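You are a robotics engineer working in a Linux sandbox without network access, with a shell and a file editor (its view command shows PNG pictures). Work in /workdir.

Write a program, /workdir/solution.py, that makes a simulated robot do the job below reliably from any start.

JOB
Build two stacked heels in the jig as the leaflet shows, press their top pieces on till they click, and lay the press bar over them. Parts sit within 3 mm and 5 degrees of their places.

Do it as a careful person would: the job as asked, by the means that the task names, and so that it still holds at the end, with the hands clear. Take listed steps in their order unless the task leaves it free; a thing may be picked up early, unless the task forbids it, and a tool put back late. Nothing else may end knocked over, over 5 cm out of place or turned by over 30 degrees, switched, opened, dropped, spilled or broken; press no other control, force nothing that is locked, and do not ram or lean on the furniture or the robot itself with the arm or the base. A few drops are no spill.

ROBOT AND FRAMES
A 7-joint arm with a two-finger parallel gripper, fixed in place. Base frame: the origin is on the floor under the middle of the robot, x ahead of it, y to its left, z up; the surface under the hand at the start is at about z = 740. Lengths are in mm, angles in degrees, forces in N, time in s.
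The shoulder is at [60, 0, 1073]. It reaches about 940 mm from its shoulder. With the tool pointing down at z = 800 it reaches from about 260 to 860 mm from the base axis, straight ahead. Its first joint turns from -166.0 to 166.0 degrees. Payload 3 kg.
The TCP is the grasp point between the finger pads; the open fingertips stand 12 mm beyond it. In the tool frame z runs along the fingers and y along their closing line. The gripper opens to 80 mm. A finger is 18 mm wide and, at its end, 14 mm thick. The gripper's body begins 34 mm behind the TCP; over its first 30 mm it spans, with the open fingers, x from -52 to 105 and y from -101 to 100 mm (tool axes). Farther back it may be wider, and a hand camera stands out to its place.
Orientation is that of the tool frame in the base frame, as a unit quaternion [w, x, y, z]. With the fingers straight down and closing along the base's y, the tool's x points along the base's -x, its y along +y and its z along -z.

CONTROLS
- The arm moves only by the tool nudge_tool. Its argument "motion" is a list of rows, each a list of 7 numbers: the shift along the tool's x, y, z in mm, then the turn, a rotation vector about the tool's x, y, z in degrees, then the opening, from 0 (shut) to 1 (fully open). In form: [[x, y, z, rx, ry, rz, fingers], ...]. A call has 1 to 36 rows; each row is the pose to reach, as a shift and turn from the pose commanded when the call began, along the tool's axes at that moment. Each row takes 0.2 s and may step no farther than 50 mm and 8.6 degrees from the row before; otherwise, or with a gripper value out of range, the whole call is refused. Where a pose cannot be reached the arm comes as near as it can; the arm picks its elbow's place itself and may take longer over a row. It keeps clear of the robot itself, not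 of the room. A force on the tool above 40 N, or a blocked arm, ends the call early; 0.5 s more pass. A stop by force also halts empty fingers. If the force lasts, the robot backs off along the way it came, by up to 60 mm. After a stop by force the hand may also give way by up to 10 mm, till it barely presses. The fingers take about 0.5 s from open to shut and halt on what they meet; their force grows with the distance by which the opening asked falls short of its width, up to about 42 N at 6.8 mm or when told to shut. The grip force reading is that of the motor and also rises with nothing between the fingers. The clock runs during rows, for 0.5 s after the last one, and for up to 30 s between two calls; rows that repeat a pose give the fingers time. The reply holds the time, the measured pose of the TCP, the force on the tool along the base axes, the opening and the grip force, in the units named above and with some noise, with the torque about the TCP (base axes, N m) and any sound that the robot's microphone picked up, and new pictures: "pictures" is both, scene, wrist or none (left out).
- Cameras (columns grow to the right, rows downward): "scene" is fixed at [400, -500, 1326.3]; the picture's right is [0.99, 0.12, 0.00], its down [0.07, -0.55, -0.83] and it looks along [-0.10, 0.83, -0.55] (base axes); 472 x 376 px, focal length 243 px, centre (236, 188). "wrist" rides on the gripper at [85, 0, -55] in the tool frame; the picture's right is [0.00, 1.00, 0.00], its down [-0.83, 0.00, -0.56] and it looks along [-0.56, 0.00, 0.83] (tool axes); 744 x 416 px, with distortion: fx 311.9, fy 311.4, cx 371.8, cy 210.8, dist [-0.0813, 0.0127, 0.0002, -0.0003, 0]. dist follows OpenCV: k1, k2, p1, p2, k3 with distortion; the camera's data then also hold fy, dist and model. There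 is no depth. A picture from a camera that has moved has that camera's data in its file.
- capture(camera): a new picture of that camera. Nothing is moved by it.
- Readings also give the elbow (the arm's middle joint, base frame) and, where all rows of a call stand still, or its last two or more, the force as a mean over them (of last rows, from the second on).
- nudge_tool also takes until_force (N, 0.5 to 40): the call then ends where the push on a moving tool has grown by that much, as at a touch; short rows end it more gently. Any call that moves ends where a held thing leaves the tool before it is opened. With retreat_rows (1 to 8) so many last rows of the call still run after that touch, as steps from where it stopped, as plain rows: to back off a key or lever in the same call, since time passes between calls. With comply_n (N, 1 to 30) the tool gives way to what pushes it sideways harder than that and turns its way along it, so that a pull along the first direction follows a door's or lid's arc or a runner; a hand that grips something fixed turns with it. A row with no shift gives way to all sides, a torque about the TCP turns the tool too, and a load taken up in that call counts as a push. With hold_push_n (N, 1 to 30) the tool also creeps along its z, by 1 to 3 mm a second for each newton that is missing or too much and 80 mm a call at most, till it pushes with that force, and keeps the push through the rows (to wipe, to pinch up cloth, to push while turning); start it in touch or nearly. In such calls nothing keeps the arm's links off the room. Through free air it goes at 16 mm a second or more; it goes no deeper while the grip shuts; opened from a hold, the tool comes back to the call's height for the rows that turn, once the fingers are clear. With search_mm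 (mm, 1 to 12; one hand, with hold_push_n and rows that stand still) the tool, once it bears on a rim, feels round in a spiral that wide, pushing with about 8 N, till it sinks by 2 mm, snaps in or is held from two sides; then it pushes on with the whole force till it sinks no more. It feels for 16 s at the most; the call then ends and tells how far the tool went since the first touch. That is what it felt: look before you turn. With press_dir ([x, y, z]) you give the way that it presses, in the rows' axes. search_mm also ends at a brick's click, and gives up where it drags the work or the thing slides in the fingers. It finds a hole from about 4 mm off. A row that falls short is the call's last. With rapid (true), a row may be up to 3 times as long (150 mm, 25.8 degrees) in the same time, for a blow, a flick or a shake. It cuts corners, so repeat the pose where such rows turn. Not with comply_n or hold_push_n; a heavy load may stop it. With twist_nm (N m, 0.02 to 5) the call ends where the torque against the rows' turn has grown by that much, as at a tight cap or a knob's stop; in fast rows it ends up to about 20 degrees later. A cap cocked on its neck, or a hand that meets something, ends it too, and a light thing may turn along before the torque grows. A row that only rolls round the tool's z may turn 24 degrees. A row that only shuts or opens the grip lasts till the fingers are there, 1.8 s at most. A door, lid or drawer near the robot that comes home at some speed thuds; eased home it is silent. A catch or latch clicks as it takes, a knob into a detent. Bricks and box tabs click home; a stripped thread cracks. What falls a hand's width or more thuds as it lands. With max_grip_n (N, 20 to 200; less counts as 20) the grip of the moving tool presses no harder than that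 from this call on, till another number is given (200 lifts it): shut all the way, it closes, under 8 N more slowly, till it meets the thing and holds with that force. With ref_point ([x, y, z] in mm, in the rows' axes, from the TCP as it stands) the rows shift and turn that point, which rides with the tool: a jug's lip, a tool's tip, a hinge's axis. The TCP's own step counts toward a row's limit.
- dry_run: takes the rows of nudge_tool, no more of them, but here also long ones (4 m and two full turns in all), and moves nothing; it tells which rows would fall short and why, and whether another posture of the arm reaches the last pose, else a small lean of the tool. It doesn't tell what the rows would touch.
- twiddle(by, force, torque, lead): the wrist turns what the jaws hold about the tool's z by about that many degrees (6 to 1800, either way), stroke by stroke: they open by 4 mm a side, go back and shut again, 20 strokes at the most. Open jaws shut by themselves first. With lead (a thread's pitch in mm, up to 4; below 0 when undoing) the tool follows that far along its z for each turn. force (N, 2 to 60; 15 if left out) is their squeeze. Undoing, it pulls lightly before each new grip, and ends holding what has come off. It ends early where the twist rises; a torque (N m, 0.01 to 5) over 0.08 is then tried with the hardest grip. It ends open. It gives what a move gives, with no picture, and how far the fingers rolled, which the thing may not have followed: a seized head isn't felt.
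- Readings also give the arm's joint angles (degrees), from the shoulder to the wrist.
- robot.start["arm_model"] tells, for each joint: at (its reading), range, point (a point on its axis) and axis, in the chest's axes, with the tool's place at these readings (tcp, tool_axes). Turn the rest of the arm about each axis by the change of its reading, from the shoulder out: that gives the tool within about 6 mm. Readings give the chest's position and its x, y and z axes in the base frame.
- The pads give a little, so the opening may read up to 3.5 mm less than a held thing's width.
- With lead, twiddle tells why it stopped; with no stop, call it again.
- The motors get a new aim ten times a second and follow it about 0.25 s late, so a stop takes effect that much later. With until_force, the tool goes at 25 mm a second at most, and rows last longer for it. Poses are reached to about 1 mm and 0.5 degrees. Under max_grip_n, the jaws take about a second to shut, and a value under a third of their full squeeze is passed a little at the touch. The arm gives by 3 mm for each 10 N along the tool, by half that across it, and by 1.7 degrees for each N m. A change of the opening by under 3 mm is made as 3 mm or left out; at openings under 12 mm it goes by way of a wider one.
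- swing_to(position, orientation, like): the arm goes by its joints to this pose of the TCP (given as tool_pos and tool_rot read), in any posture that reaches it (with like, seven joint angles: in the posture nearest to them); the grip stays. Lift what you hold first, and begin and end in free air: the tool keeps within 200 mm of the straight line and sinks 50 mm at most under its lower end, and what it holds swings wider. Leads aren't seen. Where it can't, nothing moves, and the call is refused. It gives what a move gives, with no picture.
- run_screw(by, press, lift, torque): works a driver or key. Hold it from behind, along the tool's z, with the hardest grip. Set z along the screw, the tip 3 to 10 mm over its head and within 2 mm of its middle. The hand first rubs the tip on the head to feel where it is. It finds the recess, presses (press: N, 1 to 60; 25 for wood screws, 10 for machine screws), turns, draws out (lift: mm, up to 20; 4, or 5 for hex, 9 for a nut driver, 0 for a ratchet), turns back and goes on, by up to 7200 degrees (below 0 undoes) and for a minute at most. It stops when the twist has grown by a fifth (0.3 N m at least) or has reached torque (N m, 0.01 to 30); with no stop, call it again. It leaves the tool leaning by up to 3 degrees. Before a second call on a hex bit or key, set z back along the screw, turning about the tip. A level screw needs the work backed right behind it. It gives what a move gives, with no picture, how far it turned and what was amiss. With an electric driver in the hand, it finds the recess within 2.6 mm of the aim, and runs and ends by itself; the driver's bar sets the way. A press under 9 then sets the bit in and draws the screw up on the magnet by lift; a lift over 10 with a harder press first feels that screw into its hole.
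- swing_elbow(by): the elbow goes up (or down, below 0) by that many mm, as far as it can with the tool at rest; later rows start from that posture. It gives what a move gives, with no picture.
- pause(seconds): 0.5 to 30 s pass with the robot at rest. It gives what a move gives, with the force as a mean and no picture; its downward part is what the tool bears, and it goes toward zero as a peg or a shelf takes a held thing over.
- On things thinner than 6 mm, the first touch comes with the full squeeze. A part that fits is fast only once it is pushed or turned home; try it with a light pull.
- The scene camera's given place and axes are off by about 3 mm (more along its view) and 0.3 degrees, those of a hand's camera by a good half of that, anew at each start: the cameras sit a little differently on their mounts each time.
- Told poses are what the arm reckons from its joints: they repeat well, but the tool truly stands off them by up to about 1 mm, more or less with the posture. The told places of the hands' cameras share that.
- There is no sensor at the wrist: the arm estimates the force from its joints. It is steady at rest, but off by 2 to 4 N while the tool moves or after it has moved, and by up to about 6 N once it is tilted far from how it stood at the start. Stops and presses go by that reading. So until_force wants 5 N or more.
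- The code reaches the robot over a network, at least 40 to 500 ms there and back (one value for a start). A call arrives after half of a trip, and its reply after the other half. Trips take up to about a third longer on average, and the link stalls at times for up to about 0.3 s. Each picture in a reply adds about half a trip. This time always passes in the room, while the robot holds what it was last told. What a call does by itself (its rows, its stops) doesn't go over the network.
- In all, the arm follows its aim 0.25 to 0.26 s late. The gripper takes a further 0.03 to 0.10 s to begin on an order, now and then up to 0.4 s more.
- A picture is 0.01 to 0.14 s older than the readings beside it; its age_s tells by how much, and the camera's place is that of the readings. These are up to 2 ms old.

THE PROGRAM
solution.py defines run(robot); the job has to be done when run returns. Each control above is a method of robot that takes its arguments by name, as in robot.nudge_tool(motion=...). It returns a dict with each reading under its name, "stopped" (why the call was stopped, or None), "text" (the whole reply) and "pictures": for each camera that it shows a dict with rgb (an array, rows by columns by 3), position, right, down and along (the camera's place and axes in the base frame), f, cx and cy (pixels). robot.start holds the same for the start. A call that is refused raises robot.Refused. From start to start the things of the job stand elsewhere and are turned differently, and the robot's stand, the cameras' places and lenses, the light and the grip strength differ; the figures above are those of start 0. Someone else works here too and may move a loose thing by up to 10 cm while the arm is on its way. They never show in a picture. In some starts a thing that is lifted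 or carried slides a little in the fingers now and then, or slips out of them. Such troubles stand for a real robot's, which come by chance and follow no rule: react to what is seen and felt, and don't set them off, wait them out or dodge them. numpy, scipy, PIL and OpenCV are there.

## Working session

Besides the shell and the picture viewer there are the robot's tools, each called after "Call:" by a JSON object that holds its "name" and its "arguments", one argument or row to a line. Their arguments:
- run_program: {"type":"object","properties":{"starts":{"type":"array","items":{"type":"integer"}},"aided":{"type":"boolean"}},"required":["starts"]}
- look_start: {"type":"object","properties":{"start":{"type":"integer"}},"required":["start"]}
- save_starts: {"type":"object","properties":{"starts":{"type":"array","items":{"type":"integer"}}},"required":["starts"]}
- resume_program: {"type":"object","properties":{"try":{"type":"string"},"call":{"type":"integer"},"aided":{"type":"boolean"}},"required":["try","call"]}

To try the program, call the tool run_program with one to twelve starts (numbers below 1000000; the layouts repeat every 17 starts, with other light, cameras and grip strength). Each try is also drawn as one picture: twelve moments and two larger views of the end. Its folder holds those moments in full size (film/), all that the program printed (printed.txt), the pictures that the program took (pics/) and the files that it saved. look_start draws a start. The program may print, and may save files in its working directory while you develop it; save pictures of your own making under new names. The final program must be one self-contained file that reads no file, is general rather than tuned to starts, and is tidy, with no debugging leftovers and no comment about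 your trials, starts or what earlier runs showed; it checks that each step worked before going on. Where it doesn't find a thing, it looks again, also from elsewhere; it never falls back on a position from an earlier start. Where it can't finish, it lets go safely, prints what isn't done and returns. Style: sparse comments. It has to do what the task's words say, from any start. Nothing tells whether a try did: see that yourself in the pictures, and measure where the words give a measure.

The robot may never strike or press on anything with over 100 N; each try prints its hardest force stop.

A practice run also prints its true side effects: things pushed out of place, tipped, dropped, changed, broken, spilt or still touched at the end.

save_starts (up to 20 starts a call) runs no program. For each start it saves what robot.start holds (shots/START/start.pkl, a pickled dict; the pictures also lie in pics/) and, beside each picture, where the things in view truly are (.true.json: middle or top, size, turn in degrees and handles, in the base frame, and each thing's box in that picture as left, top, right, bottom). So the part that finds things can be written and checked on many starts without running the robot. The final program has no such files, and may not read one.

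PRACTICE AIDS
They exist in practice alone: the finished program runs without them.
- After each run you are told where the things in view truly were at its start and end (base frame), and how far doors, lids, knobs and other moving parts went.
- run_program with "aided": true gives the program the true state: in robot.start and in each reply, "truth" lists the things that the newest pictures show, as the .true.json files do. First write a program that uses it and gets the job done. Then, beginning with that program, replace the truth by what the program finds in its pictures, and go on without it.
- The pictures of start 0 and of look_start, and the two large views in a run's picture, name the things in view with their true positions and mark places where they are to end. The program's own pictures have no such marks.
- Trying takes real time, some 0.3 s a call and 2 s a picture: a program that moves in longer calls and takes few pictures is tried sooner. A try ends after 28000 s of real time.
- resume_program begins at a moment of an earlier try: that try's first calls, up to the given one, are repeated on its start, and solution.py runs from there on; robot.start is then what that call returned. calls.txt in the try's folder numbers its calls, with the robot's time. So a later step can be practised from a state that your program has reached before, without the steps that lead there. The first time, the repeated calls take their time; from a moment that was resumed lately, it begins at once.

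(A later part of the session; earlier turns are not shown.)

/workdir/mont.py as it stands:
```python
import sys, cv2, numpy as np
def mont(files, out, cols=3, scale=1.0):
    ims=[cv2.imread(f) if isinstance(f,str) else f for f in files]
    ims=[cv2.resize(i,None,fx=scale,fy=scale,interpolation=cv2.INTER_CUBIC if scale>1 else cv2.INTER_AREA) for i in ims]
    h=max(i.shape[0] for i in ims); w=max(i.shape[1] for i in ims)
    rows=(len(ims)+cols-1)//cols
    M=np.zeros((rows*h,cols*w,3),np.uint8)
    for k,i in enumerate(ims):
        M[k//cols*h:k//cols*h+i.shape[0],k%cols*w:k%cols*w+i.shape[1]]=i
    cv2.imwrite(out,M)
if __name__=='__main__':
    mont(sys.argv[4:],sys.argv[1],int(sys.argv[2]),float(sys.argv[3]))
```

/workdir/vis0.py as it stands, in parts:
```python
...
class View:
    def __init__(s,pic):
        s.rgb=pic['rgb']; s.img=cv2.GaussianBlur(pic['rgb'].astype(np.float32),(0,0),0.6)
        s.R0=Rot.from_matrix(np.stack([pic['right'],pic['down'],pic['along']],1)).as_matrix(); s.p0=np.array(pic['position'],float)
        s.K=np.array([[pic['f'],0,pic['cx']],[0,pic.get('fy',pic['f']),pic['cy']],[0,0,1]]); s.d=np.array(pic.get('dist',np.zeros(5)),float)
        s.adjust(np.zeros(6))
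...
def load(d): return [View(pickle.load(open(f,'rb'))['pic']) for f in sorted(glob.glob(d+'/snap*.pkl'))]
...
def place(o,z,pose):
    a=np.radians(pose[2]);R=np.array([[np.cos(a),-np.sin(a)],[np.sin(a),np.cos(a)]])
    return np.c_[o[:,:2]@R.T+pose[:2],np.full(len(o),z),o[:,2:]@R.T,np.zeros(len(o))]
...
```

```bash
cd /workdir; grep -v '^$' runs/007_start3/printed.txt | sed -e 's/| joint angles[^|]*//' -e 's/| moment[^|]*//' -e 's/| tool_rot[^|]*//' | cut -c1-330; python3 -c "
from vis0 import *
V=load('runs/007_start3');mont([v.rgb[116:,172:572,::-1] for v in V],'m1.png',4,1.25)"
```

```text
GO [ 500.    0. 1000.] {} -> clock: 1.2 | tool_pos: [499.8, 0.2, 999.3] | contact_force: [1.2, 0.2, -0.9] | finger_gap: 79.9 | grasp_force: 0.0 
GO [600.  50. 960.] {} -> clock: 4.8 | tool_pos: [599.8, 50.4, 960.1] | contact_force: [0.9, 0.0, -0.9] | mean force: [1.06, 0.2, -0.86] | finger_gap: 79.9 | grasp_force: 0.1 
T (0, 0, 0) [ 0.   0.  -0.1] [ 0.   0.  -0.1] [-0.08  0.41 -0.16] [1.0, -0.1, -1.0] 5.7
T (0, 0, 20) [ 0.1 -0.2  0. ] [ 0.1 -0.   0. ] [-0.08  0.41 -0.16] [1.0, 0.2, 0.2] 7.9
T (0, 0, 10) [-0.  -0.4 -0.3] [-0.  -0.4 -0.4] [-0.08  0.41 -0.16] [0.0, 0.2, -0.4] 10.1
T (0, 0, 5) [ 0.2 -0.5 -0.5] [ 0.2 -0.5 -0.7] [-0.08  0.41 -0.16] [-0.4, 0.5, -0.3] 12.9
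T (0, 0, 5) [ 0.4 -0.3 -0.7] [ 0.4 -0.4 -0.7] [-0.08  0.41 -0.16] [1.1, 0.4, 0.1] 15.6
T (0.5, 0, 5) [ 0.5 -0.4 -0.2] [ 0.6 -0.4 -0.3] [-0.08  0.41 -0.16] [1.1, 0.3, -1.3] 18.4
T (0, 0.5, 5) [ 0.4  0.1 -0.5] [ 0.4 -0.1 -0.7] [-0.08  0.41 -0.16] [1.2, 0.6, -1.2] 21.2
T (0, 0, 20) [ 0.9 -0.1 -0.5] [ 0.9 -0.1 -0.7] [-0.08  0.41 -0.16] [1.3, -0.3, 0.6] 24.6
T (0, 0, -65) [ 0.8  0.1 -0.1] [ 0.7 -0.2  0.1] [-0.08  0.41 -0.16] [1.0, 0.0, 0.5] 26.8
T (0, 0, 20) [ 0.8 -0.4  0. ] [ 0.8 -0.3 -0.1] [-0.08  0.41 -0.16] [1.0, 1.2, -1.4] 28.9
T (0, 0, 10) [ 0.7 -0.6  0.3] [ 0.7 -0.6  0. ] [-0.08  0.41 -0.16] [0.3, 0.5, -0.1] 31.1
T (0, 0, 5) [ 0.5  0.7 -0.2] [ 0.6  0.6 -0.4] [-0.08  0.41 -0.16] [-0.6, -0.1, -0.2] 33.9
T (0, 0, 2) [ 0.4  0.1 -0.9] [ 0.4  0.1 -0.9] [-0.08  0.41 -0.16] [-0.6, -0.5, 0.1] 36.1
T (0, 0, 2) [ 0.5  0.1 -0.2] [ 0.5  0.1 -0.3] [-0.08  0.41 -0.16] [0.7, 0.2, 0.0] 38.3
T (0.3, 0, 0) [ 0.2  0.1 -0.3] [ 0.2  0.1 -0.3] [-0.08  0.41 -0.16] [0.8, 0.1, 0.0] 40.3
T (0.3, 0, 0) [-0.1  0.1 -0.3] [-0.1  0.1 -0.3] [-0.08  0.41 -0.16] [0.7, 0.1, 0.0] 42.2
T (0.3, 0, 0) [ 0.5 -0.4 -0.2] [ 0.2 -0.3 -0.3] [-0.08  0.41 -0.16] [1.0, 0.4, -0.9] 44.2
T (0, 0.3, 0) [ 0.2 -0.6 -0.3] [ 0.2 -0.6 -0.3] [-0.08  0.41 -0.16] [1.0, 0.4, -0.8] 46.2
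T (0, 0.3, 0) [ 0.2 -0.9 -0.3] [ 0.2 -0.9 -0.3] [-0.08  0.41 -0.16] [0.9, 0.3, -0.8] 48.2
T (0, 0.3, 0) [ 1.2 -0.1 -0.2] [ 1.1 -0.1 -0.2] [-0.08  0.41 -0.16] [1.0, 0.6, -0.4] 50.2
T (0, 0, 0) [ 1.1 -0.1 -0.2] [ 1.1 -0.1 -0.2] [-0.08  0.41 -0.16] [0.9, 0.6, -0.3] 52.5
GO [479.2 -96.2 900. ] {} -> clock: 55.5 | tool_pos: [477.3, -98.2, 855.3] | contact_force: [0.7, 0.5, -0.4] | finger_gap: 32.3 | grasp_force: 0.0 
GO [479.2 -96.2 830. ] {} -> clock: 56.7 | tool_pos: [479.8, -95.9, 830.2] | contact_force: [0.6, -0.2, -1.5] | mean force: [0.63, -0.17, -1.47] | finger_gap: 32.3 | grasp_force: 0.1 
GO [479.2 -96.2 777. ] {'until_force': 8} -> clock: 59.8 | tool_pos: [479.3, -96.5, 777.0] | contact_force: [1.5, 0.8, 0.1] | finger_gap: 32.3 | grasp_force: 0.0 
GO [479.3 -96.5 777. ] {} -> clock: 61.6 | tool_pos: [479.3, -96.4, 777.0] | contact_force: [1.5, 1.6, 0.1] | mean force: [1.56, 1.5, 0.11] | finger_gap: 5.0 | grasp_force: 35.8 
GO [479.3 -96.4 807. ] {} -> clock: 63.1 | tool_pos: [479.4, -96.3, 807.4] | contact_force: [0.5, -0.2, -1.4] | mean force: [0.26, -0.02, -1.25] | finger_gap: 5.0 | grasp_force: 35.5 
[{'name': 'heel seat', 'centre': [672.0, 516.0, 773.0], 'size': [58.0, 60.0, 66.0], 'yaw': -68.0, 'tilt': 0, 'foot_top_z': [740.0, 806.0]}, {'name': 'heel seat', 'centre': [467.0, -89.0, 803.0], 'size': [58.0, 60.0, 66.0], 'yaw': 95.0, 'tilt': 0, 'foot_top_z': [770.0, 836.0]}]
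GO [479.4 -96.3 774.4] {'until_force': 8} -> clock: 69.1 | tool_pos: [479.5, -96.3, 777.0] | contact_force: [0.1, 0.5, 0.2] | finger_gap: 5.0 | grasp_force: 36.2 | stopped in row 23: the force on the tool changed by as much as was asked; the commanded pose now lies on the row's line, as far along as the tool got
GO [479.5 -96.3 777. ] {} -> clock: 70.8 | tool_pos: [479.5, -96.3, 777.0] | contact_force: [0.4, 0.2, -0.7] | mean force: [0.4, 0.31, -0.69] | finger_gap: 32.0 | grasp_force: 0.0 
GO [479.5 -96.3 907. ] {} -> clock: 72.0 | tool_pos: [479.6, -97.0, 907.1] | contact_force: [0.3, 0.4, -1.2] | finger_gap: 32.0 | grasp_force: 0.1 
GO [490. 207. 900.] {} -> clock: 74.8 | tool_pos: [489.6, 206.1, 900.9] | contact_force: [0.0, 0.2, -0.4] | finger_gap: 64.0 | grasp_force: 0.0 
GO [490. 207. 790.] {} -> clock: 76.3 | tool_pos: [489.6, 209.5, 799.8] | contact_force: [0.0, 0.7, 0.7] | mean force: [-6.04, 7.55, 9.25] | finger_gap: 64.0 | grasp_force: 0.0 | stops so far: 1, the hardest at 79 N | stopped in row 5: the force on the tool passed its limit at 79 N (the readings are from after the stop); the com
GO [489.8 208.2 772.4] {} -> clock: 81.0 | tool_pos: [488.4, 208.8, 773.3] | contact_force: [-4.2, 3.8, 1.7] | finger_gap: 64.0 | grasp_force: 0.2 | stops so far: 1, the hardest at 79 N
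GO [490. 207. 745.] {'until_force': 6} -> clock: 82.3 | tool_pos: [488.3, 208.6, 769.4] | contact_force: [-2.9, 3.5, 1.5] | finger_gap: 64.0 | grasp_force: 0.1 | stops so far: 1, the hardest at 79 N | stopped in row 3: the force on the tool changed by as much as was asked; the commanded pose now lies on the row's line, as far al
GO [490. 207. 754.] {} -> clock: 83.6 | tool_pos: [489.2, 210.0, 755.7] | contact_force: [-7.5, 7.5, 3.2] | mean force: [-7.83, 8.38, 3.28] | finger_gap: 64.0 | grasp_force: 0.1 | stops so far: 1, the hardest at 79 N
GO [489.2 210.  755.7] {} -> clock: 85.6 | tool_pos: [489.1, 209.8, 755.7] | contact_force: [-8.1, 7.9, 2.9] | mean force: [-8.2, 7.92, 2.98] | finger_gap: 44.9 | grasp_force: 35.5 | stops so far: 1, the hardest at 79 N
GO [489.1 209.8 785.7] {} -> clock: 87.0 | tool_pos: [486.8, 209.0, 779.3] | contact_force: [-8.6, 11.7, -9.0] | mean force: [-9.11, 11.62, -9.36] | finger_gap: 44.9 | grasp_force: 35.7 | stops so far: 1, the hardest at 79 N
[{'name': 'heel lift', 'centre': [486.0, 207.0, 768.0], 'size': [44.0, 46.0, 9.0], 'yaw': 82.0, 'tilt': 2, 'foot_top_z': [763.0, 774.0]}, {'name': 'heel lift', 'centre': [731.0, -383.0, 744.0], 'size': [44.0, 46.0, 9.0], 'yaw': 48.0, 'tilt': 0, 'foot_top_z': [740.0, 749.0]}]
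GO [486.8 209.  746.3] {'until_force': 8} -> clock: 89.3 | tool_pos: [488.2, 209.2, 776.1] | contact_force: [-1.7, 1.7, -0.9] | finger_gap: 44.9 | grasp_force: 35.8 | stops so far: 1, the hardest at 79 N | stopped in row 6: the force on the tool changed by as much as was asked; the commanded pose now lies on the row's line, as f
GO [488.2 209.2 776.1] {} -> clock: 91.5 | tool_pos: [488.8, 209.9, 776.6] | contact_force: [0.9, 0.6, -0.5] | mean force: [0.4, 1.18, -0.13] | finger_gap: 64.0 | grasp_force: 0.2 | stops so far: 1, the hardest at 79 N
GO [488.8 209.9 906.6] {} -> clock: 92.8 | tool_pos: [488.2, 210.0, 907.0] | contact_force: [1.2, -0.1, -0.8] | finger_gap: 64.0 | grasp_force: 0.0 | stops so far: 1, the hardest at 79 N
GO [488.2 210.  907. ] {} -> clock: 94.6 | tool_pos: [488.3, 210.2, 907.0] | contact_force: [1.4, -0.2, -0.6] | mean force: [1.25, -0.17, -0.65] | finger_gap: 0.0 | grasp_force: 26.8 | stops so far: 1, the hardest at 79 N
```

View /workdir/m1.png

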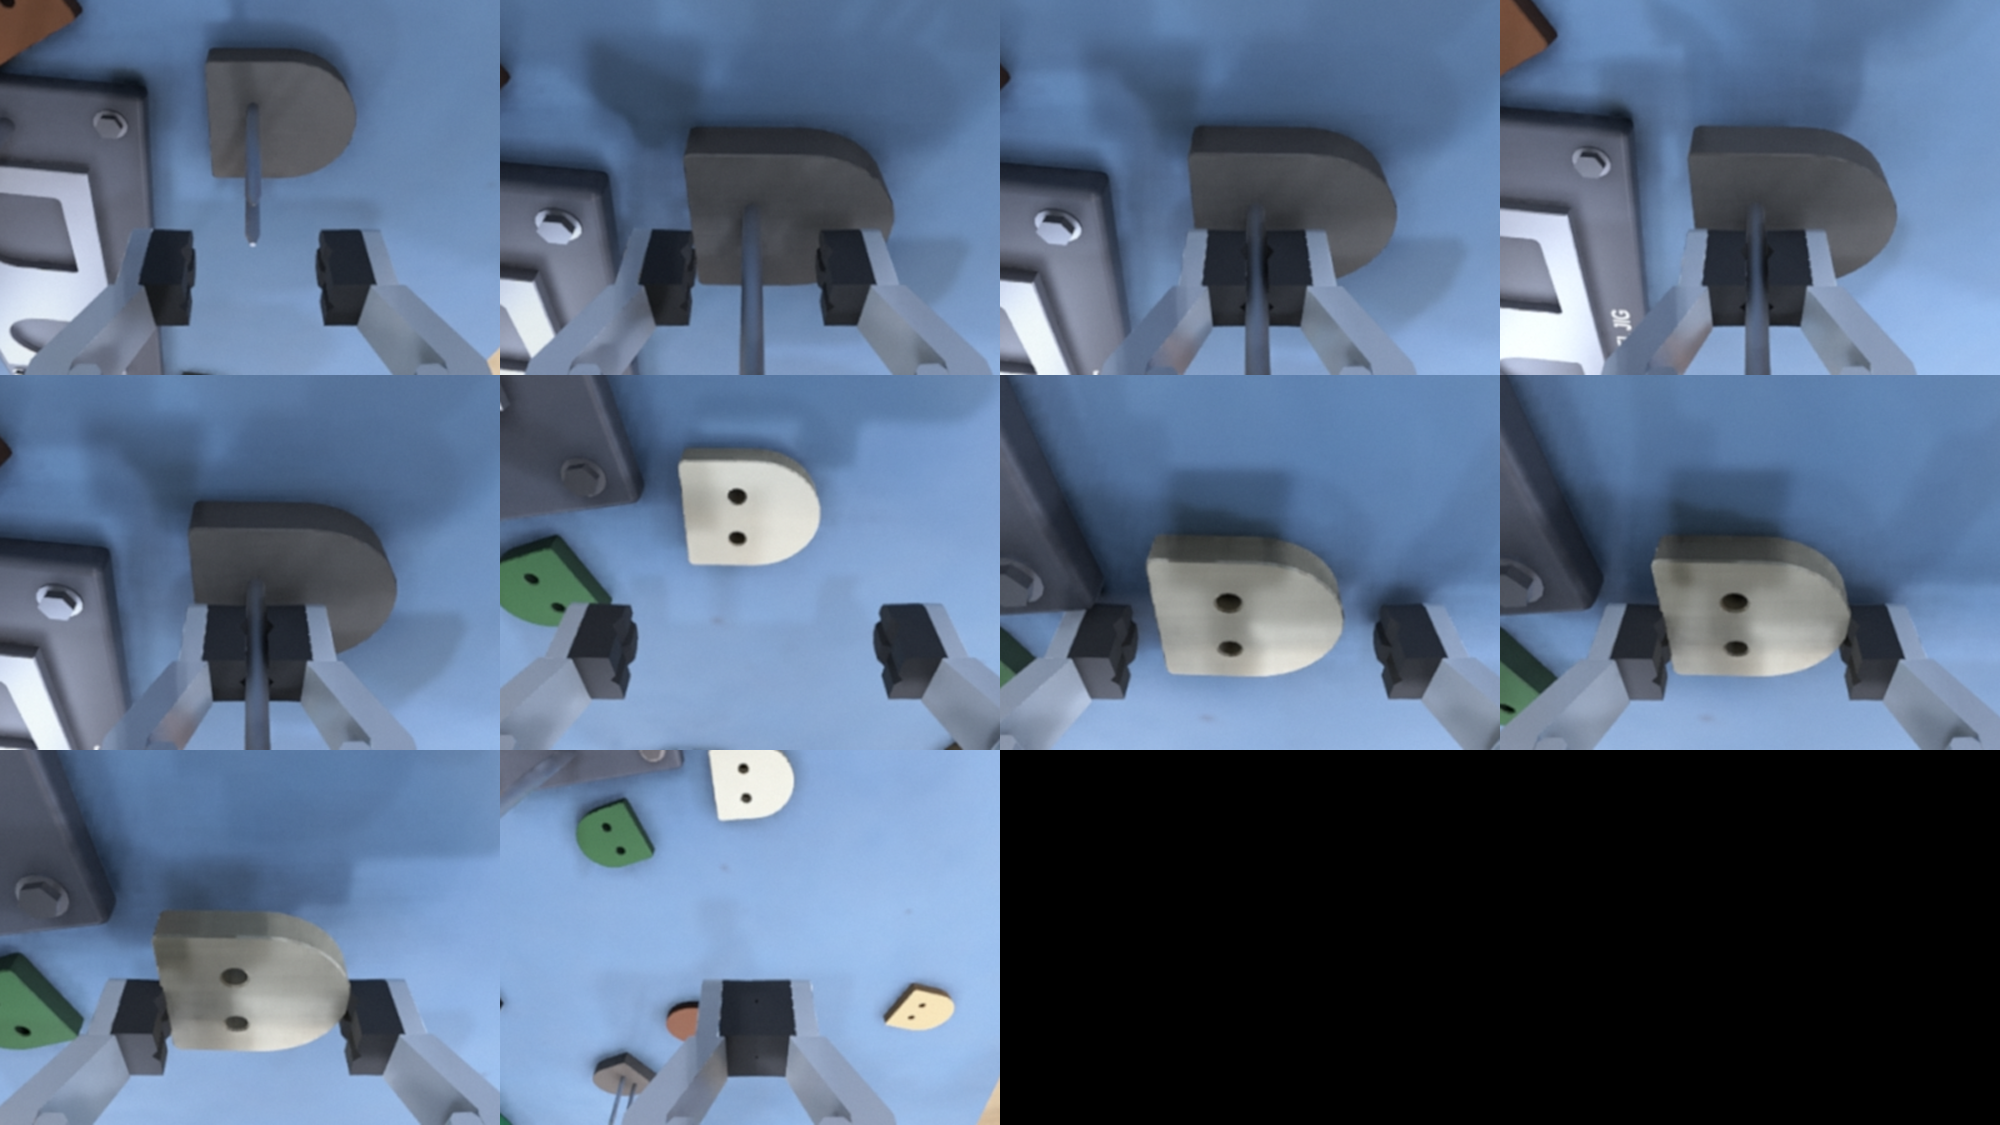

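```bash
mkdir -p /workdir/src; cd /workdir; cat > src/a_geom.py <<'E'
"""Build two stacked heels in the jig and lay the press bar over them.

Millimetres, degrees and newtons; poses are 4 x 4 matrices. A part's frame sits on its
underside, midway between its holes or pins, with x through them and y toward the round
end. The jig's frame sits on the bench, midway between the posts.
"""
import itertools
import math

import cv2
import numpy as np
from numpy.linalg import inv, norm
from scipy import ndimage
from scipy.optimize import least_squares, linear_sum_assignment
from scipy.spatial.transform import Rotation

BENCH = 740.0
FLAT, PIN_X, PIN_TOP = 18.0, 9.0, 66.0
BASE_TOP, PLATE_TOP, POCKET_X, POST_X, POST_TOP = 10.0, 16.0, 58.0, 125.0, 111.0
SHOULDER = np.array([60.0, 0.0, 1073.0])
FULL_GAP, FINGERTIP, PALM = 80.0, 12.0, 34.0


class Trouble(Exception):
    """A step did not work."""


# ---------------------------------------------------------------- geometry

def shift(x=0.0, y=0.0, z=0.0):
    pose = np.eye(4)
    pose[:3, 3] = x, y, z
    return pose


def turn(x=0.0, y=0.0, z=0.0):
    pose = np.eye(4)
    pose[:3, :3] = cv2.Rodrigues(np.radians([x, y, z]))[0]
    return pose


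def offset(six):
    return shift(*six[:3]) @ turn(*six[3:])


def between(a, b):
    """Shift and rotation vector from pose a to pose b, in a's axes."""
    step = inv(a) @ b
    return np.r_[step[:3, 3], Rotation.from_matrix(step[:3, :3]).as_rotvec(degrees=True)]


def apply(pose, points):
    return np.asarray(points, float) @ pose[:3, :3].T + pose[:3, 3]


def wrap(angle, middle=0.0):
    return (angle - middle + 180) % 360 - 180 + middle


def heading(vector):
    return math.degrees(math.atan2(vector[1], vector[0]))


def tilt(pose):
    return math.degrees(math.acos(np.clip(pose[2, 2], -1, 1)))


def level(place, yaw):
    return shift(*place) @ turn(z=yaw)


def polar(place):
    away = place[:2] - SHOULDER[:2]
    return norm(away), heading(away)


def around(radius, azimuth, z):
    angle = math.radians(azimuth)
    return np.array([SHOULDER[0] + radius * math.cos(angle), SHOULDER[1] + radius * math.sin(angle), z])


def hand(place, yaw, lean=0.0):
    """Tool pointing down, its camera looking along yaw and its tips leaning that way."""
    return level(place, yaw) @ turn(y=180 - lean)


def corners(*spans):
    return np.array(list(itertools.product(*spans)), float)


# ---------------------------------------------------------------- models

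def straight(a, b, count, trim=3.0):
    """Outline points with outward normals along a counter-clockwise side."""
    a, b = np.array(a, float), np.array(b, float)
    way = (b - a) / norm(b - a)
    return np.c_[np.linspace(a + trim * way, b - trim * way, count), np.tile([way[1], -way[0]], (count, 1))]


def arc(middle, radius, sweep, count):
    angle = np.radians(sweep * (np.arange(count) + 0.5) / count)
    normal = np.c_[np.cos(angle), np.sin(angle)]
    return np.c_[middle + radius * normal, normal]


def dee(width, length, flat=FLAT):
    x, y = width / 2, length - flat - width / 2
    return np.vstack([straight((-x, -flat), (x, -flat), 16), straight((x, -flat), (x, y + 2), 8),
                      arc((0, y), x, 180, 26), straight((-x, y + 2), (-x, -flat), 8)])


def oblong(x, front, back, long_count, short_count):
    return np.vstack([straight((-x, front), (x, front), long_count), straight((x, front), (x, back), short_count),
                      straight((x, back), (-x, back), long_count), straight((-x, back), (-x, front), short_count)])


def cutouts(outline, x):
    inward = outline * [1, 1, -1, -1]
    return np.vstack([inward - [x, 0, 0, 0], inward + [x, 0, 0, 0]])


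def rim(outline, z, darker):
    """Edge rows: point, normal, and whether the picture must get darker along the normal."""
    ones = np.ones(len(outline))
    return np.c_[outline[:, :2], z * ones, outline[:, 2:], 0 * ones, darker * ones]


class Shape:
    """A flat part. Its colour is log red/blue, log green/blue and log green, less the bench's."""

    def __init__(self, name, width, length, thick, colour, outline=None, holes=None):
        self.name, self.width, self.length, self.thick = name, width, length, thick
        self.colour = np.array(colour)
        self.outline = dee(width, length) if outline is None else outline
        self.holes = np.zeros((0, 4)) if holes is None else holes
        front = self.outline[:, 1].min()
        self.middle = np.array([0, front + length / 2, thick])
        ring = np.vstack([self.outline[:, :2], [[-width / 2, front], [width / 2, front]]])
        self.solid = np.vstack([np.c_[ring, np.full(len(ring), z)] for z in (0, thick)])

    def edges(self, eye, focal):
        sight = eye - np.c_[self.outline[:, :2], np.full(len(self.outline), self.thick)]
        wall = focal * self.thick * np.sum(sight[:, :2] * self.outline[:, 2:], 1) / np.sum(sight ** 2, 1)
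        if len(self.holes):
            top, foot = np.full(len(wall), True), (wall > 5) & (self is not PLATE)
        else:
            top, foot = (wall <= 0) | (wall > 5), wall > 0
        darker = (wall > 1.5) | (self is PLATE)
        return np.vstack([rim(self.outline[top], self.thick, darker[top]),
                          rim(self.outline[foot], 0, False), rim(self.holes, self.thick, True)])


def lift(name, width, colour):
    return Shape(name + " lift", width, width + 1.8, 9.0, colour, holes=cutouts(arc((0, 0), 2.9, 360, 10), PIN_X))


SEAT = Shape("heel seat", 57.9, 59.7, 14.0, (0.46, 0.21, -0.33))
LIFTS = [lift("brown", 54.9, (1.04, 0.45, -0.48)), lift("tan", 51.4, (0.84, 0.46, 0.21)),
         lift("red", 47.9, (1.33, 0.23, -0.77)), lift("cream", 44.4, (0.57, 0.30, 0.38)),
         lift("green", 40.9, (0.35, 0.51, -0.25))]
TOP = Shape("top piece", 37.9, 39.0, 10.0, (0.35, 0.13, -0.86))
BAR = Shape("press bar", 280.0, 26.0, 16.0, (1.8, 1.35, 0.18), oblong(140, -13, 13, 50, 8),
            cutouts(arc((0, 0), 4.7, 360, 12), POST_X))
PLATE = Shape("jig", 210.0, 92.0, PLATE_TOP, (0.38, 0.15, 0.1), oblong(105, -34.1, 57.8, 40, 18),
              cutouts(dee(59.2, 61.4, 19), POCKET_X))
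LAYERS = [SEAT, *LIFTS, TOP]
KINDS = [*LAYERS, BAR]
JIG_BASE = corners((-145, 145), (-59, 70), (0, BASE_TOP))
BACKDROP = [(0, 0, 0), (0, 0, -0.5), (0.27, 0.09, -0.3)]


def finger_boxes(gap):
    inner = gap / 2
    return [box for side in (-1, 1) for box in (
        ((-9, 9), (side * inner, side * (inner + 14)), (-9, FINGERTIP)),
        ((-10, 10), (side * (inner + 7), side * (inner + 21)), (-16, -5)),
        ((-11, 11), (side * (inner + 11), side * (inner + 28)), (-PALM, -14)))]


E
cat > src/b_vision.py <<'E'
# ---------------------------------------------------------------- vision

class View:
    """A picture from the hand's camera; mount is that camera's offset from its told place."""

    def __init__(self, picture, tool, gap, mount):
        self.tool, self.told = tool, shift(*picture["position"])
        self.told[:3, :3] = Rotation.from_matrix(
            np.transpose([picture["right"], picture["down"], picture["along"]])).as_matrix()
        self.pose = self.told @ mount
        self.focal = picture["f"]
        self.lens = np.array([[picture["f"], 0, picture["cx"]],
                              [0, picture.get("fy", picture["f"]), picture["cy"]], [0, 0, 1]])
        self.dist = np.array(picture.get("dist", np.zeros(5)), float)
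        self.image = cv2.GaussianBlur(np.asarray(picture["rgb"], np.float32), (0, 0), 0.6)
        red, green, blue = cv2.split(np.log(cv2.GaussianBlur(self.image, (0, 0), 1) + 8))
        tint = np.dstack([red - blue, green - blue, green])
        bluish = tint[..., 0] < min(-0.3, np.percentile(tint[..., 0], 10) + 0.15)
        bench = np.median(tint[bluish], 0) if bluish.any() else np.median(tint, (0, 1))
        self.tint = tint - bench
        self.bench = norm(self.tint[..., :2], axis=2) < 0.16
        self.fingers = self.cover([apply(tool, corners(*box)) for box in finger_boxes(gap)], 8)

    def project(self, points):
        local = (points - self.pose[:3, 3]) @ self.pose[:3, :3]
        depth = np.maximum(local[..., 2], 1)
        x, y = np.clip(local[..., 0] / depth, -3, 3), np.clip(local[..., 1] / depth, -3, 3)
        k1, k2, p1, p2, k3 = self.dist
        r = x * x + y * y
        gain = 1 + r * (k1 + r * (k2 + r * k3))
        bent = np.stack([x * gain + 2 * p1 * x * y + p2 * (r + 2 * x * x),
                         y * gain + 2 * p2 * x * y + p1 * (r + 2 * y * y)], -1)
        return bent * self.lens.diagonal()[:2] + self.lens[:2, 2]

    def ground(self, pixels, z):
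        flat = cv2.undistortPoints(np.reshape(pixels, (-1, 1, 2)).astype(float), self.lens, self.dist)[:, 0]
        rays = np.c_[flat, np.ones(len(flat))] @ self.pose[:3, :3].T
        return self.pose[:3, 3] + rays * (z - self.pose[2, 3]) / np.minimum(rays[:, 2:], -0.01)

    def cover(self, solids, margin=2):
        mask = np.zeros(self.image.shape[:2], np.uint8)
        for solid in solids:
            hull = cv2.convexHull(np.round(self.project(solid)).astype(np.int32))
            cv2.fillConvexPoly(mask, hull, 1)
            cv2.polylines(mask, [hull], True, 1, 2 * margin + 1)
        return mask > 0

    def read(self, layer, pixels, outside=0, how=cv2.INTER_NEAREST):
        grid = pixels.astype(np.float32).reshape(len(pixels), -1, 2)
        source = layer.view(np.uint8) if layer.dtype == bool else layer
        values = cv2.remap(source, grid, None, how, borderValue=outside)
        return values.reshape(pixels.shape[:-1] + layer.shape[2:]).astype(layer.dtype)

    def shows(self, pixels, hidden=False):
        blind = self.fingers | hidden
        blind[:5] = blind[-5:] = blind[:, :5] = blind[:, -5:] = True
        return ~self.read(blind, pixels, 1)

    def edges(self, shape, pose):
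        return shape.edges(apply(inv(pose), self.pose[:3, 3]), self.focal)


class Trace:
    """The picture's edges within some pixels of where a shape's edges should be."""

    def __init__(self, view, shape, pose, reach, hidden=False):
        edges = view.edges(shape, pose)
        points, outward = edges[:, :3], edges[:, 3:6]
        pixels = view.project(apply(pose, points))
        along = view.project(apply(pose, points + 0.1 * np.cross([0, 0, 1], outward))) - pixels
        along /= norm(along, axis=1, keepdims=True) + 1e-9
        across = along[:, ::-1] * [-1, 1]
        steps = np.arange(-reach - 2, reach + 2.01, 0.25)
        line = pixels[:, None] + across[:, None] * steps[:, None]
        profile = sum(view.read(view.image, line + side * along[:, None], how=cv2.INTER_CUBIC) for side in (-1.2, 0, 1.2))
        slope = ndimage.gaussian_filter1d(profile, 3, axis=1, order=1) * 4 / 3
        strength = np.where(edges[:, 6:] > 0, np.maximum(-slope.sum(2), 0) / 1.7, norm(slope, axis=2))
        before, here, after = strength[:, 7:-9], strength[:, 8:-8], strength[:, 9:-7]
        peaks = (here >= before) & (here > after) & (here > 2.5)
        score = peaks * np.sqrt(here) * (1 - 0.6 * (steps[8:-8] / reach) ** 2)
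        best = np.arange(len(edges)), score.argmax(1)
        bend = np.minimum(before[best] - 2 * here[best] + after[best], -1e-6)
        found = steps[8:-8][best[1]] + 0.125 * (before[best] - after[best]) / bend
        shown = view.shows(pixels, hidden)
        keep = shown & peaks[best]
        self.view, self.shown, self.total = view, shown.sum(), len(edges)
        self.points, self.across = points[keep], across[keep]
        self.pixels = (pixels + across * found[:, None])[keep]

    def misses(self, pose):
        return np.sum((self.view.project(apply(pose, self.points)) - self.pixels) * self.across, 1)


class Fit:
    """A pose refined on the picture's edges; slack is how far each of its six values may be off."""

    def __init__(self, view, shape, guess, slack=(5, 5, 0.1, 0.05, 0.05, 8), reaches=(4, 2.5, 1.5), hidden=False):
        slack, change, unit = np.array(slack, float), np.zeros(6), np.eye(6)
        for reach in reaches:
            trace = Trace(view, shape, guess @ offset(change * slack), reach, hidden)
            for _ in range(4):
                miss = trace.misses(guess @ offset(change * slack))
                rate = np.stack([trace.misses(guess @ offset((change + 1e-3 * u) * slack)) - miss for u in unit], 1) * 1e3
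                weighted = rate.T / (1 + (miss / (0.3 * reach)) ** 2)
                change -= np.linalg.solve(weighted @ rate + unit, weighted @ miss + change)
        self.shape, self.change = shape, change * slack
        self.pose = guess @ offset(self.change)
        self.middle = apply(self.pose, shape.middle)
        self.range = norm(self.middle - view.pose[:3, 3])
        self.seen = trace.shown / trace.total
        self.support = np.sum(abs(trace.misses(self.pose)) < 0.7) / max(trace.shown, 1)


def match(view, shape, guess, radius, yaws, cell=1.5):
    """The turn about its middle and the shift in its plane that best put a shape on the picture's edges."""
    span = int(radius / cell)
    half = int(0.75 * max(shape.width, shape.length) / cell) + span + 12
    axis = cell * np.arange(-half, half + 1)
    frame = guess @ shift(*shape.middle)
    pixels = view.project(apply(frame, np.dstack([*np.meshgrid(axis, axis), np.zeros((len(axis),) * 2)])))
    plan = np.log(view.read(view.image, pixels, how=cv2.INTER_LINEAR) + 20)
    shown = ndimage.binary_erosion(view.shows(pixels))
    by_y, by_x = np.gradient(plan, axis=(0, 1))
    slopes = np.array([norm(by_x * math.cos(a) + by_y * math.sin(a), axis=2) for a in np.arange(12) * math.pi / 12])
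    maps = np.maximum(slopes - np.roll(slopes, 6, 0), 0) / (slopes + 0.06) * shown
    maps = ndimage.gaussian_filter(maps, (0, 0.7, 0.7))
    windows = np.lib.stride_tricks.sliding_window_view(maps, (2 * span + 1,) * 2, (1, 2))
    eye, results = apply(inv(frame), view.pose[:3, 3]), []
    for yaw in yaws:
        spun = turn(z=yaw) @ shift(*-shape.middle)
        edges = view.edges(shape, frame @ spun)
        points = apply(spun, edges[:, :3])
        flat = eye[:2] + (points[:, :2] - eye[:2]) * eye[2] / (eye[2] - points[:, 2:])
        column, row = np.clip(np.round(flat / cell).astype(int) + half - span, 0, 2 * (half - span)).T
        way = np.round((np.degrees(np.arctan2(edges[:, 4], edges[:, 3])) + yaw) / 15).astype(int) % 12
        score = windows[way, row, column].mean(0)
        y, x = np.unravel_index(score.argmax(), score.shape)
        results.append((score.max(), frame @ shift((x - span) * cell, (y - span) * cell) @ spun))
    return max(results, key=lambda result: result[0])[1]


def colour_gap(tint, colour):
    return norm((tint - np.float32(colour)) * np.float32([1, 1, 0.4]), axis=-1)


def has_colour(view, shape, pose):
    face = np.c_[shape.outline[:, :2], np.full(len(shape.outline), shape.thick)]
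    pixels = view.project(apply(pose, np.vstack([shape.middle + k * (face - shape.middle) for k in (0.4, 0.75)])))
    pixels = pixels[view.shows(pixels)]
    if len(pixels) < 10:
        return False
    tint = np.median(view.read(view.tint, pixels), 0)
    rivals = [kind.colour for kind in KINDS] + BACKDROP[:2]
    return colour_gap(tint, shape.colour) < min(colour_gap(tint, rival) for rival in rivals) + 0.1


def patches(view, mask, z, least, most):
    """Middles of the mask's patches whose area at height z lies within the limits."""
    solid = cv2.morphologyEx(mask.astype(np.uint8), cv2.MORPH_OPEN, np.ones((5, 5), np.uint8))
    for contour in cv2.findContours(solid, cv2.RETR_EXTERNAL, cv2.CHAIN_APPROX_SIMPLE)[0]:
        moments = cv2.moments(view.ground(contour, z)[:, :2].astype(np.float32))
        if least < moments["m00"] < most:
            middle = np.array([moments["m10"], moments["m01"]]) / moments["m00"]
            if 200 < polar(middle)[0] < 1050:
                yield middle


def find_parts(view, bench, skip):
    """The parts that lie flat on the bench, outside the mask."""
    label = np.argmin([colour_gap(view.tint, colour) for colour in [kind.colour for kind in KINDS] + BACKDROP], 0)
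    fits = []
    for index, shape in enumerate(KINDS):
        area = shape.width * shape.length
        for middle in patches(view, (label == index) & ~skip & ~view.fingers, bench + shape.thick, 0.3 * area, 2.2 * area):
            guess = shift(*middle - shape.middle[:2], bench)
            if norm(guess[:3, 3] - view.pose[:3, 3]) > 1.9 * (view.pose[2, 3] - bench):
                continue
            radius, yaws = (70, np.arange(0, 180, 1.5)) if shape is BAR else (18, np.arange(0, 360, 6))
            fit = Fit(view, shape, match(view, shape, guess, radius, yaws))
            if fit.support > 0.6 and fit.seen > 0.75 and has_colour(view, shape, fit.pose):
                fits.append(fit)
    fits.sort(key=lambda fit: -fit.support)
    return [fit for i, fit in enumerate(fits) if all(norm(fit.middle - other.middle) > 20 for other in fits[:i])]


def find_jig(view):
    grey = (norm(view.tint[..., :2] - PLATE.colour[:2], axis=2) < 0.2) & ~view.bench & ~view.fingers
    for middle in patches(view, grey, BENCH + BASE_TOP, 22000, 60000):
        guess = match(view, PLATE, shift(*middle - PLATE.middle[:2], BENCH), 50, np.arange(0, 360, 2), 2.5)
        fit = Fit(view, PLATE, guess, (8, 8, 8, 0.1, 0.1, 5), (6, 4, 2.5, 1.5))
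        if fit.support > 0.6 and fit.seen > 0.75:
            return fit
    return None


def calibrate(views, jig):
    """The camera's offset on its mount and the jig's pose, from views of the jig from several sides."""
    slack = np.array([2, 2, 2, 0.15, 0.15, 0.15, 20, 20, 20, 0.05, 0.05, 5])
    values = np.zeros(12)

    def aim(trial):
        for view in views:
            view.pose = view.told @ offset(trial[:6])
        return jig @ offset(trial[6:])

    def misses(trial):
        pose = aim(trial)
        return np.concatenate([trace.misses(pose) for trace in traces])

    aim(values)
    fits = [Fit(view, PLATE, match(view, PLATE, jig, 14, (-1, 0, 1)), (5, 5, 5, 0.3, 0.3, 2), (6, 4, 2)) for view in views]
    traces = [Trace(view, PLATE, fit.pose, 1.5) for view, fit in zip(views, fits) if fit.support > 0.55 and fit.seen > 0.5]
    if len(traces) < 3:
        raise Trouble("the jig was not seen well enough")
    for scale in (5, 1, 0.5, 0.5):
        weight = 1 / np.sqrt(1 + (misses(values) / scale) ** 2)
        values = least_squares(lambda trial: np.r_[0.5 * weight * misses(trial), trial / slack], values).x
    return offset(values[:6]), aim(values)


E
cat > dv.py <<'E'
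import glob,pickle,time,sys,os
from mont import mont
for f in sorted(glob.glob('/workdir/src/[a-y]_*.py')): exec(compile(open(f).read(),f,'exec'))
np.set_printoptions(precision=2,suppress=True,linewidth=200)
def toolof(r):
    T=shift(*r['tool_pos']);q=r['tool_rot'];T[:3,:3]=Rotation.from_quat([*q[1:],q[0]]).as_matrix();return T
def draw(view,fits,S=2,im=None):
    im=cv2.resize(view.image[...,::-1].clip(0,255).astype(np.uint8),None,fx=S,fy=S,interpolation=cv2.INTER_CUBIC)
    for sh,T in fits:
        for u in view.project(apply(T,view.edges(sh,T)[:,:3])): cv2.circle(im,tuple(int(x) for x in np.round(((u+.5)*S-.5)*16)),20,(255,0,255),-1,cv2.LINE_AA,4)
    return im
SZ={58:SEAT,55:LIFTS[0],52:LIFTS[1],48:LIFTS[2],44:LIFTS[3],41:LIFTS[4],38:TOP,280:BAR}
E
cat > g.py <<'E'
from dv import *
for d in sorted(glob.glob('runs/006_*')):
    D=[pickle.load(open(f,'rb')) for f in sorted(glob.glob(d+'/snap*.pkl'))]
    t=time.time();V=[View(x['pic'],toolof(x['last']),80,np.eye(4)) for x in D];t1=time.time()
    J=[find_jig(v) for v in V];t2=time.time()
    print(d,[(i,round(float(j.support),2)) for i,j in enumerate(J) if j])
    j=max([j for j in J if j],key=lambda j:j.support)
    T={(x['size'][0],round(x['centre'][0],-1),round(x['centre'][1],-1)):x for y in D for x in y['truth']};T=list(T.values())
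    F=[f for v in V for f in find_parts(v,740,v.cover([apply(j.pose,JIG_BASE)]))];t3=time.time()
    cnt=[0]*len(T);bad=[];sup=[]
    for f in F:
        k=[i for i,x in enumerate(T) if SZ[x['size'][0]] is f.shape and norm(f.middle[:2]-x['centre'][:2])<10 and abs(wrap((heading(f.pose[:,0])-x['yaw'])*(2 if f.shape is BAR else 1)))<6]
        if k: cnt[k[0]]+=1;sup.append(f.support)
        else: bad.append((f.shape.name,f.middle,round(f.support,2)))
    b=[x for x in T if x['size'][0]==280][0]
    print('  jig',j.pose[:3,3],round(heading(j.pose[:,0])),np.array(polar(j.pose[:3,3])),'bar',apply(inv(j.pose),b['centre']),cnt,bad,np.percentile(sup,[0,10,50]),np.diff([t,t1,t2,t3]))
E
python3 g.py
```

```text
runs/006_start18 [(1, 0.99), (2, 1.0), (3, 1.0), (4, 0.99), (6, 1.0), (7, 1.0), (8, 0.98)]Traceback (most recent call last):
  File "/workdir/g.py", line 12, in <module>
    k=[i for i,x in enumerate(T) if SZ[x['size'][0]] is f.shape and norm(f.middle[:2]-x['centre'][:2])<10 and abs(wrap((heading(f.pose[:,0])-x['yaw'])*(2 if f.shape is BAR else 1)))<6]
                                    ~~^^^^^^^^^^^^^^
KeyError: 420.0
```

```bash
cd /workdir; python3 - <<'E'
import pickle,glob
S={}
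for f in sorted(glob.glob('runs/006_*/snap*.pkl')):
    for x in pickle.load(open(f,'rb'))['truth']:
        if x['name'] not in('heel seat','heel lift','top piece','press bar'): S[(f[:16],x['name'])]=x
for k,v in S.items(): print(k,v)
E
sed -i "s/for x in y\['truth'\]}/for x in y['truth'] if x['size'][0] in SZ}/" g.py; python3 g.py
```

```text
('runs/006_start18', 'leaflet') {'name': 'leaflet', 'centre': [932.0, 211.0, 873.0], 'size': [420.0, 193.0, 265.0], 'yaw': -93.0, 'tilt': 0, 'foot_top_z': [740.0, 1005.0]}
('runs/006_start21', 'leaflet') {'name': 'leaflet', 'centre': [922.0, 123.0, 873.0], 'size': [420.0, 193.0, 265.0], 'yaw': -92.0, 'tilt': 0, 'foot_top_z': [740.0, 1005.0]}
('runs/006_start24', 'leaflet') {'name': 'leaflet', 'centre': [684.0, 728.0, 873.0], 'size': [420.0, 193.0, 265.0], 'yaw': -40.0, 'tilt': 0, 'foot_top_z': [740.0, 1005.0]}
('runs/006_start26', 'leaflet') {'name': 'leaflet', 'centre': [768.0, 668.0, 873.0], 'size': [420.0, 193.0, 265.0], 'yaw': -47.0, 'tilt': 0, 'foot_top_z': [740.0, 1005.0]}
('runs/006_start28', 'leaflet') {'name': 'leaflet', 'centre': [649.0, 761.0, 873.0], 'size': [420.0, 193.0, 265.0], 'yaw': -49.0, 'tilt': 0, 'foot_top_z': [740.0, 1005.0]}
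('runs/006_start29', 'leaflet') {'name': 'leaflet', 'centre': [842.0, 609.0, 873.0], 'size': [420.0, 193.0, 265.0], 'yaw': -41.0, 'tilt': 0, 'foot_top_z': [740.0, 1005.0]}
('runs/006_start31', 'leaflet') {'name': 'leaflet', 'centre': [915.0, 44.0, 873.0], 'size': [420.0, 193.0, 265.0], 'yaw': -87.0, 'tilt': 0, 'foot_top_z': [740.0, 1005.0]}
('runs/006_start33', 'leaflet') {'name': 'leaflet', 'centre': [928.0, 75.0, 873.0], 'size': [420.0, 193.0, 265.0], 'yaw': -84.0, 'tilt': 0, 'foot_top_z': [740.0, 1005.0]}
runs/006_start18 [(1, 0.99), (2, 1.0), (3, 1.0), (4, 0.99), (6, 1.0), (7, 1.0), (8, 0.98)]
  jig [586.06 249.84 738.6 ] -90 [582.37  25.4 ] bar [-13.46 133.91   9.4 ] [3, 4, 4, 7, 7, 5, 7, 6, 3, 5, 5, 3, 4, 6, 5] [('heel seat', array([995.49, 288.92, 754.  ]), np.float64(0.65)), ('heel seat', array([1032.54,  -27.35,  754.  ]), np.float64(0.75)), ('heel seat', array([877.69, 366.87, 754.  ]), np.float64(0.73)), ('top piece', array([875.96, 248.44, 750.  ]), np.float64(0.62)), ('heel seat', array([908.25,  57.07, 754.  ]), np.float64(0.66)), ('top piece', array([851.53,  74.57, 750.  ]), np.float64(0.62)), ('heel seat', array([905.09, 258.03, 754.  ]), np.float64(0.68))] [0.74 0.88 0.99] [0.24 0.96 4.81]
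runs/006_start21 [(2, 1.0), (3, 1.0), (4, 1.0), (6, 0.97), (7, 1.0), (8, 1.0)]
  jig [581.8    2.23 740.14] -90 [521.81   0.24] bar [ 91.58 175.54   7.92] [5, 4, 4, 3, 4, 3, 7, 3, 5, 3, 5, 5, 4, 5, 7] [('top piece', array([889.81,  91.79, 750.  ]), np.float64(0.6)), ('heel seat', array([ 999.67, -122.21,  754.  ]), np.float64(0.64)), ('top piece', array([ 886.97, -101.  ,  750.  ]), np.float64(0.62))] [0.76 0.84 1.  ] [0.24 0.81 5.72]
runs/006_start24 [(1, 0.98), (2, 1.0), (3, 1.0), (4, 1.0), (6, 0.99), (7, 1.0), (8, 1.0), (9, 0.97)]
  jig [449.88 447.81 738.36] -45 [593.75  48.96] bar [ -2.01 145.88   9.63] [5, 4, 6, 7, 5, 4, 6, 4, 7, 3, 6, 4, 4, 6, 6] [('top piece', array([646.51, 686.77, 750.  ]), np.float64(0.74)), ('heel seat', array([742.34, 648.76, 754.  ]), np.float64(0.62)), ('heel seat', array([636.28, 722.87, 754.  ]), np.float64(0.62)), ('top piece', array([829.46, 599.75, 750.  ]), np.float64(0.64)), ('heel seat', array([759.29, 581.65, 754.  ]), np.float64(0.62)), ('top piece', array([733.22, 675.87, 750.  ]), np.float64(0.6))] [0.75 0.86 0.99] [0.2  1.12 5.18]
runs/006_start26 [(1, 0.98), (2, 1.0), (3, 1.0), (4, 0.96), (9, 1.0)]
  jig [553.27 412.79 740.14] -45 [643.2   39.92] bar [ -3.48 130.78   7.86] [3, 5, 5, 5, 7, 7, 6, 5, 2, 3, 4, 7, 4, 6, 4] [('top piece', array([721.18, 640.04, 750.  ]), np.float64(0.71)), ('top piece', array([808.27, 616.35, 750.  ]), np.float64(0.72)), ('heel seat', array([789.33, 547.54, 754.  ]), np.float64(0.64)), ('heel seat', array([627.57, 720.91, 754.  ]), np.float64(0.68)), ('heel seat', array([746.6 , 640.86, 754.  ]), np.float64(0.62)), ('top piece', array([725.25, 659.79, 750.  ]), np.float64(0.6))] [0.84 0.9  0.99] [0.19 1.06 5.51]
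runs/006_start28 [(2, 0.99), (3, 1.0), (4, 0.99), (6, 1.0), (7, 0.99), (8, 1.0)]
  jig [448.36 450.48 739.54] -45 [594.78  49.24] bar [113.16 132.5    8.46] [4, 5, 5, 6, 4, 5, 3, 6, 8, 5, 2, 6, 4, 4, 7] [('heel seat', array([487.8 , 848.51, 754.  ]), np.float64(0.67)), ('top piece', array([765.67, 614.8 , 750.  ]), np.float64(0.6))] [0.71 0.91 1.  ] [0.19 1.03 5.17]
runs/006_start29 [(1, 0.98), (2, 1.0), (3, 1.0), (4, 0.99), (6, 0.98)]
  jig [556.31 413.22 738.44] -45 [645.81  39.78] bar [ 43.43 150.14   9.53] [5, 5, 7, 4, 7, 7, 4, 6, 5, 3, 7, 4, 7, 1, 3] [('top piece', array([856.75, 516.47, 750.  ]), np.float64(0.64)), ('top piece', array([915.82, 448.22, 750.  ]), np.float64(0.6))] [0.77 0.88 0.98] [0.18 0.93 4.91]
runs/006_start31 [(2, 1.0), (3, 1.0), (4, 0.99), (6, 0.98), (7, 1.0), (8, 1.0), (9, 0.98)]
  jig [580.29 -49.74 738.6 ] -90 [522.66  -5.46] bar [ 64.29 115.69   9.43] [5, 5, 6, 7, 4, 5, 3, 1, 3, 5, 5, 6, 5, 3, 3] [('brown lift', array([ 759.3 , -521.69,  749.  ]), np.float64(0.96)), ('heel seat', array([1002.38,  -88.97,  754.  ]), np.float64(0.68)), ('top piece', array([868.36,  48.79, 750.  ]), np.float64(0.67)), ('heel seat', array([879.74,  40.62, 754.  ]), np.float64(0.62)), ('heel seat', array([834.7 , 210.65, 754.  ]), np.float64(0.7)), ('cream lift', array([ 751.86, -201.9 ,  749.  ]), np.float64(1.0)), ('green lift', array([ 748.26, -118.01,  749.  ]), np.float64(0.97)), ('green lift', array([ 675.13, -297.83,  749.  ]), np.float64(0.95)), ('heel seat', array([ 840.68, -296.7 ,  754.  ]), np.float64(0.6))] [0.67 0.83 0.97] [0.17 0.82 4.8 ]
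runs/006_start33 [(2, 1.0), (3, 1.0), (4, 0.99), (6, 1.0), (7, 1.0), (8, 0.99)]
  jig [583.48 148.59 735.37] -90 [544.16  15.85] bar [ 45.7  140.48  12.64] [0, 7, 3, 5, 3, 4, 7, 7, 3, 4, 7, 5, 4, 7, 4] [('top piece', array([915.34,  21.16, 750.  ]), np.float64(0.6)), ('heel seat', array([1025.  , -108.25,  754.  ]), np.float64(0.66)), ('heel seat', array([1032.96, -179.58,  754.  ]), np.float64(0.65)), ('top piece', array([ 951.64, -149.21,  750.  ]), np.float64(0.65)), ('tan lift', array([767.09, 407.2 , 749.  ]), np.float64(1.0)), ('red lift', array([ 856.15, -229.24,  749.  ]), np.float64(0.73))] [0.67 0.76 0.95] [0.18 0.73 4.51]
```

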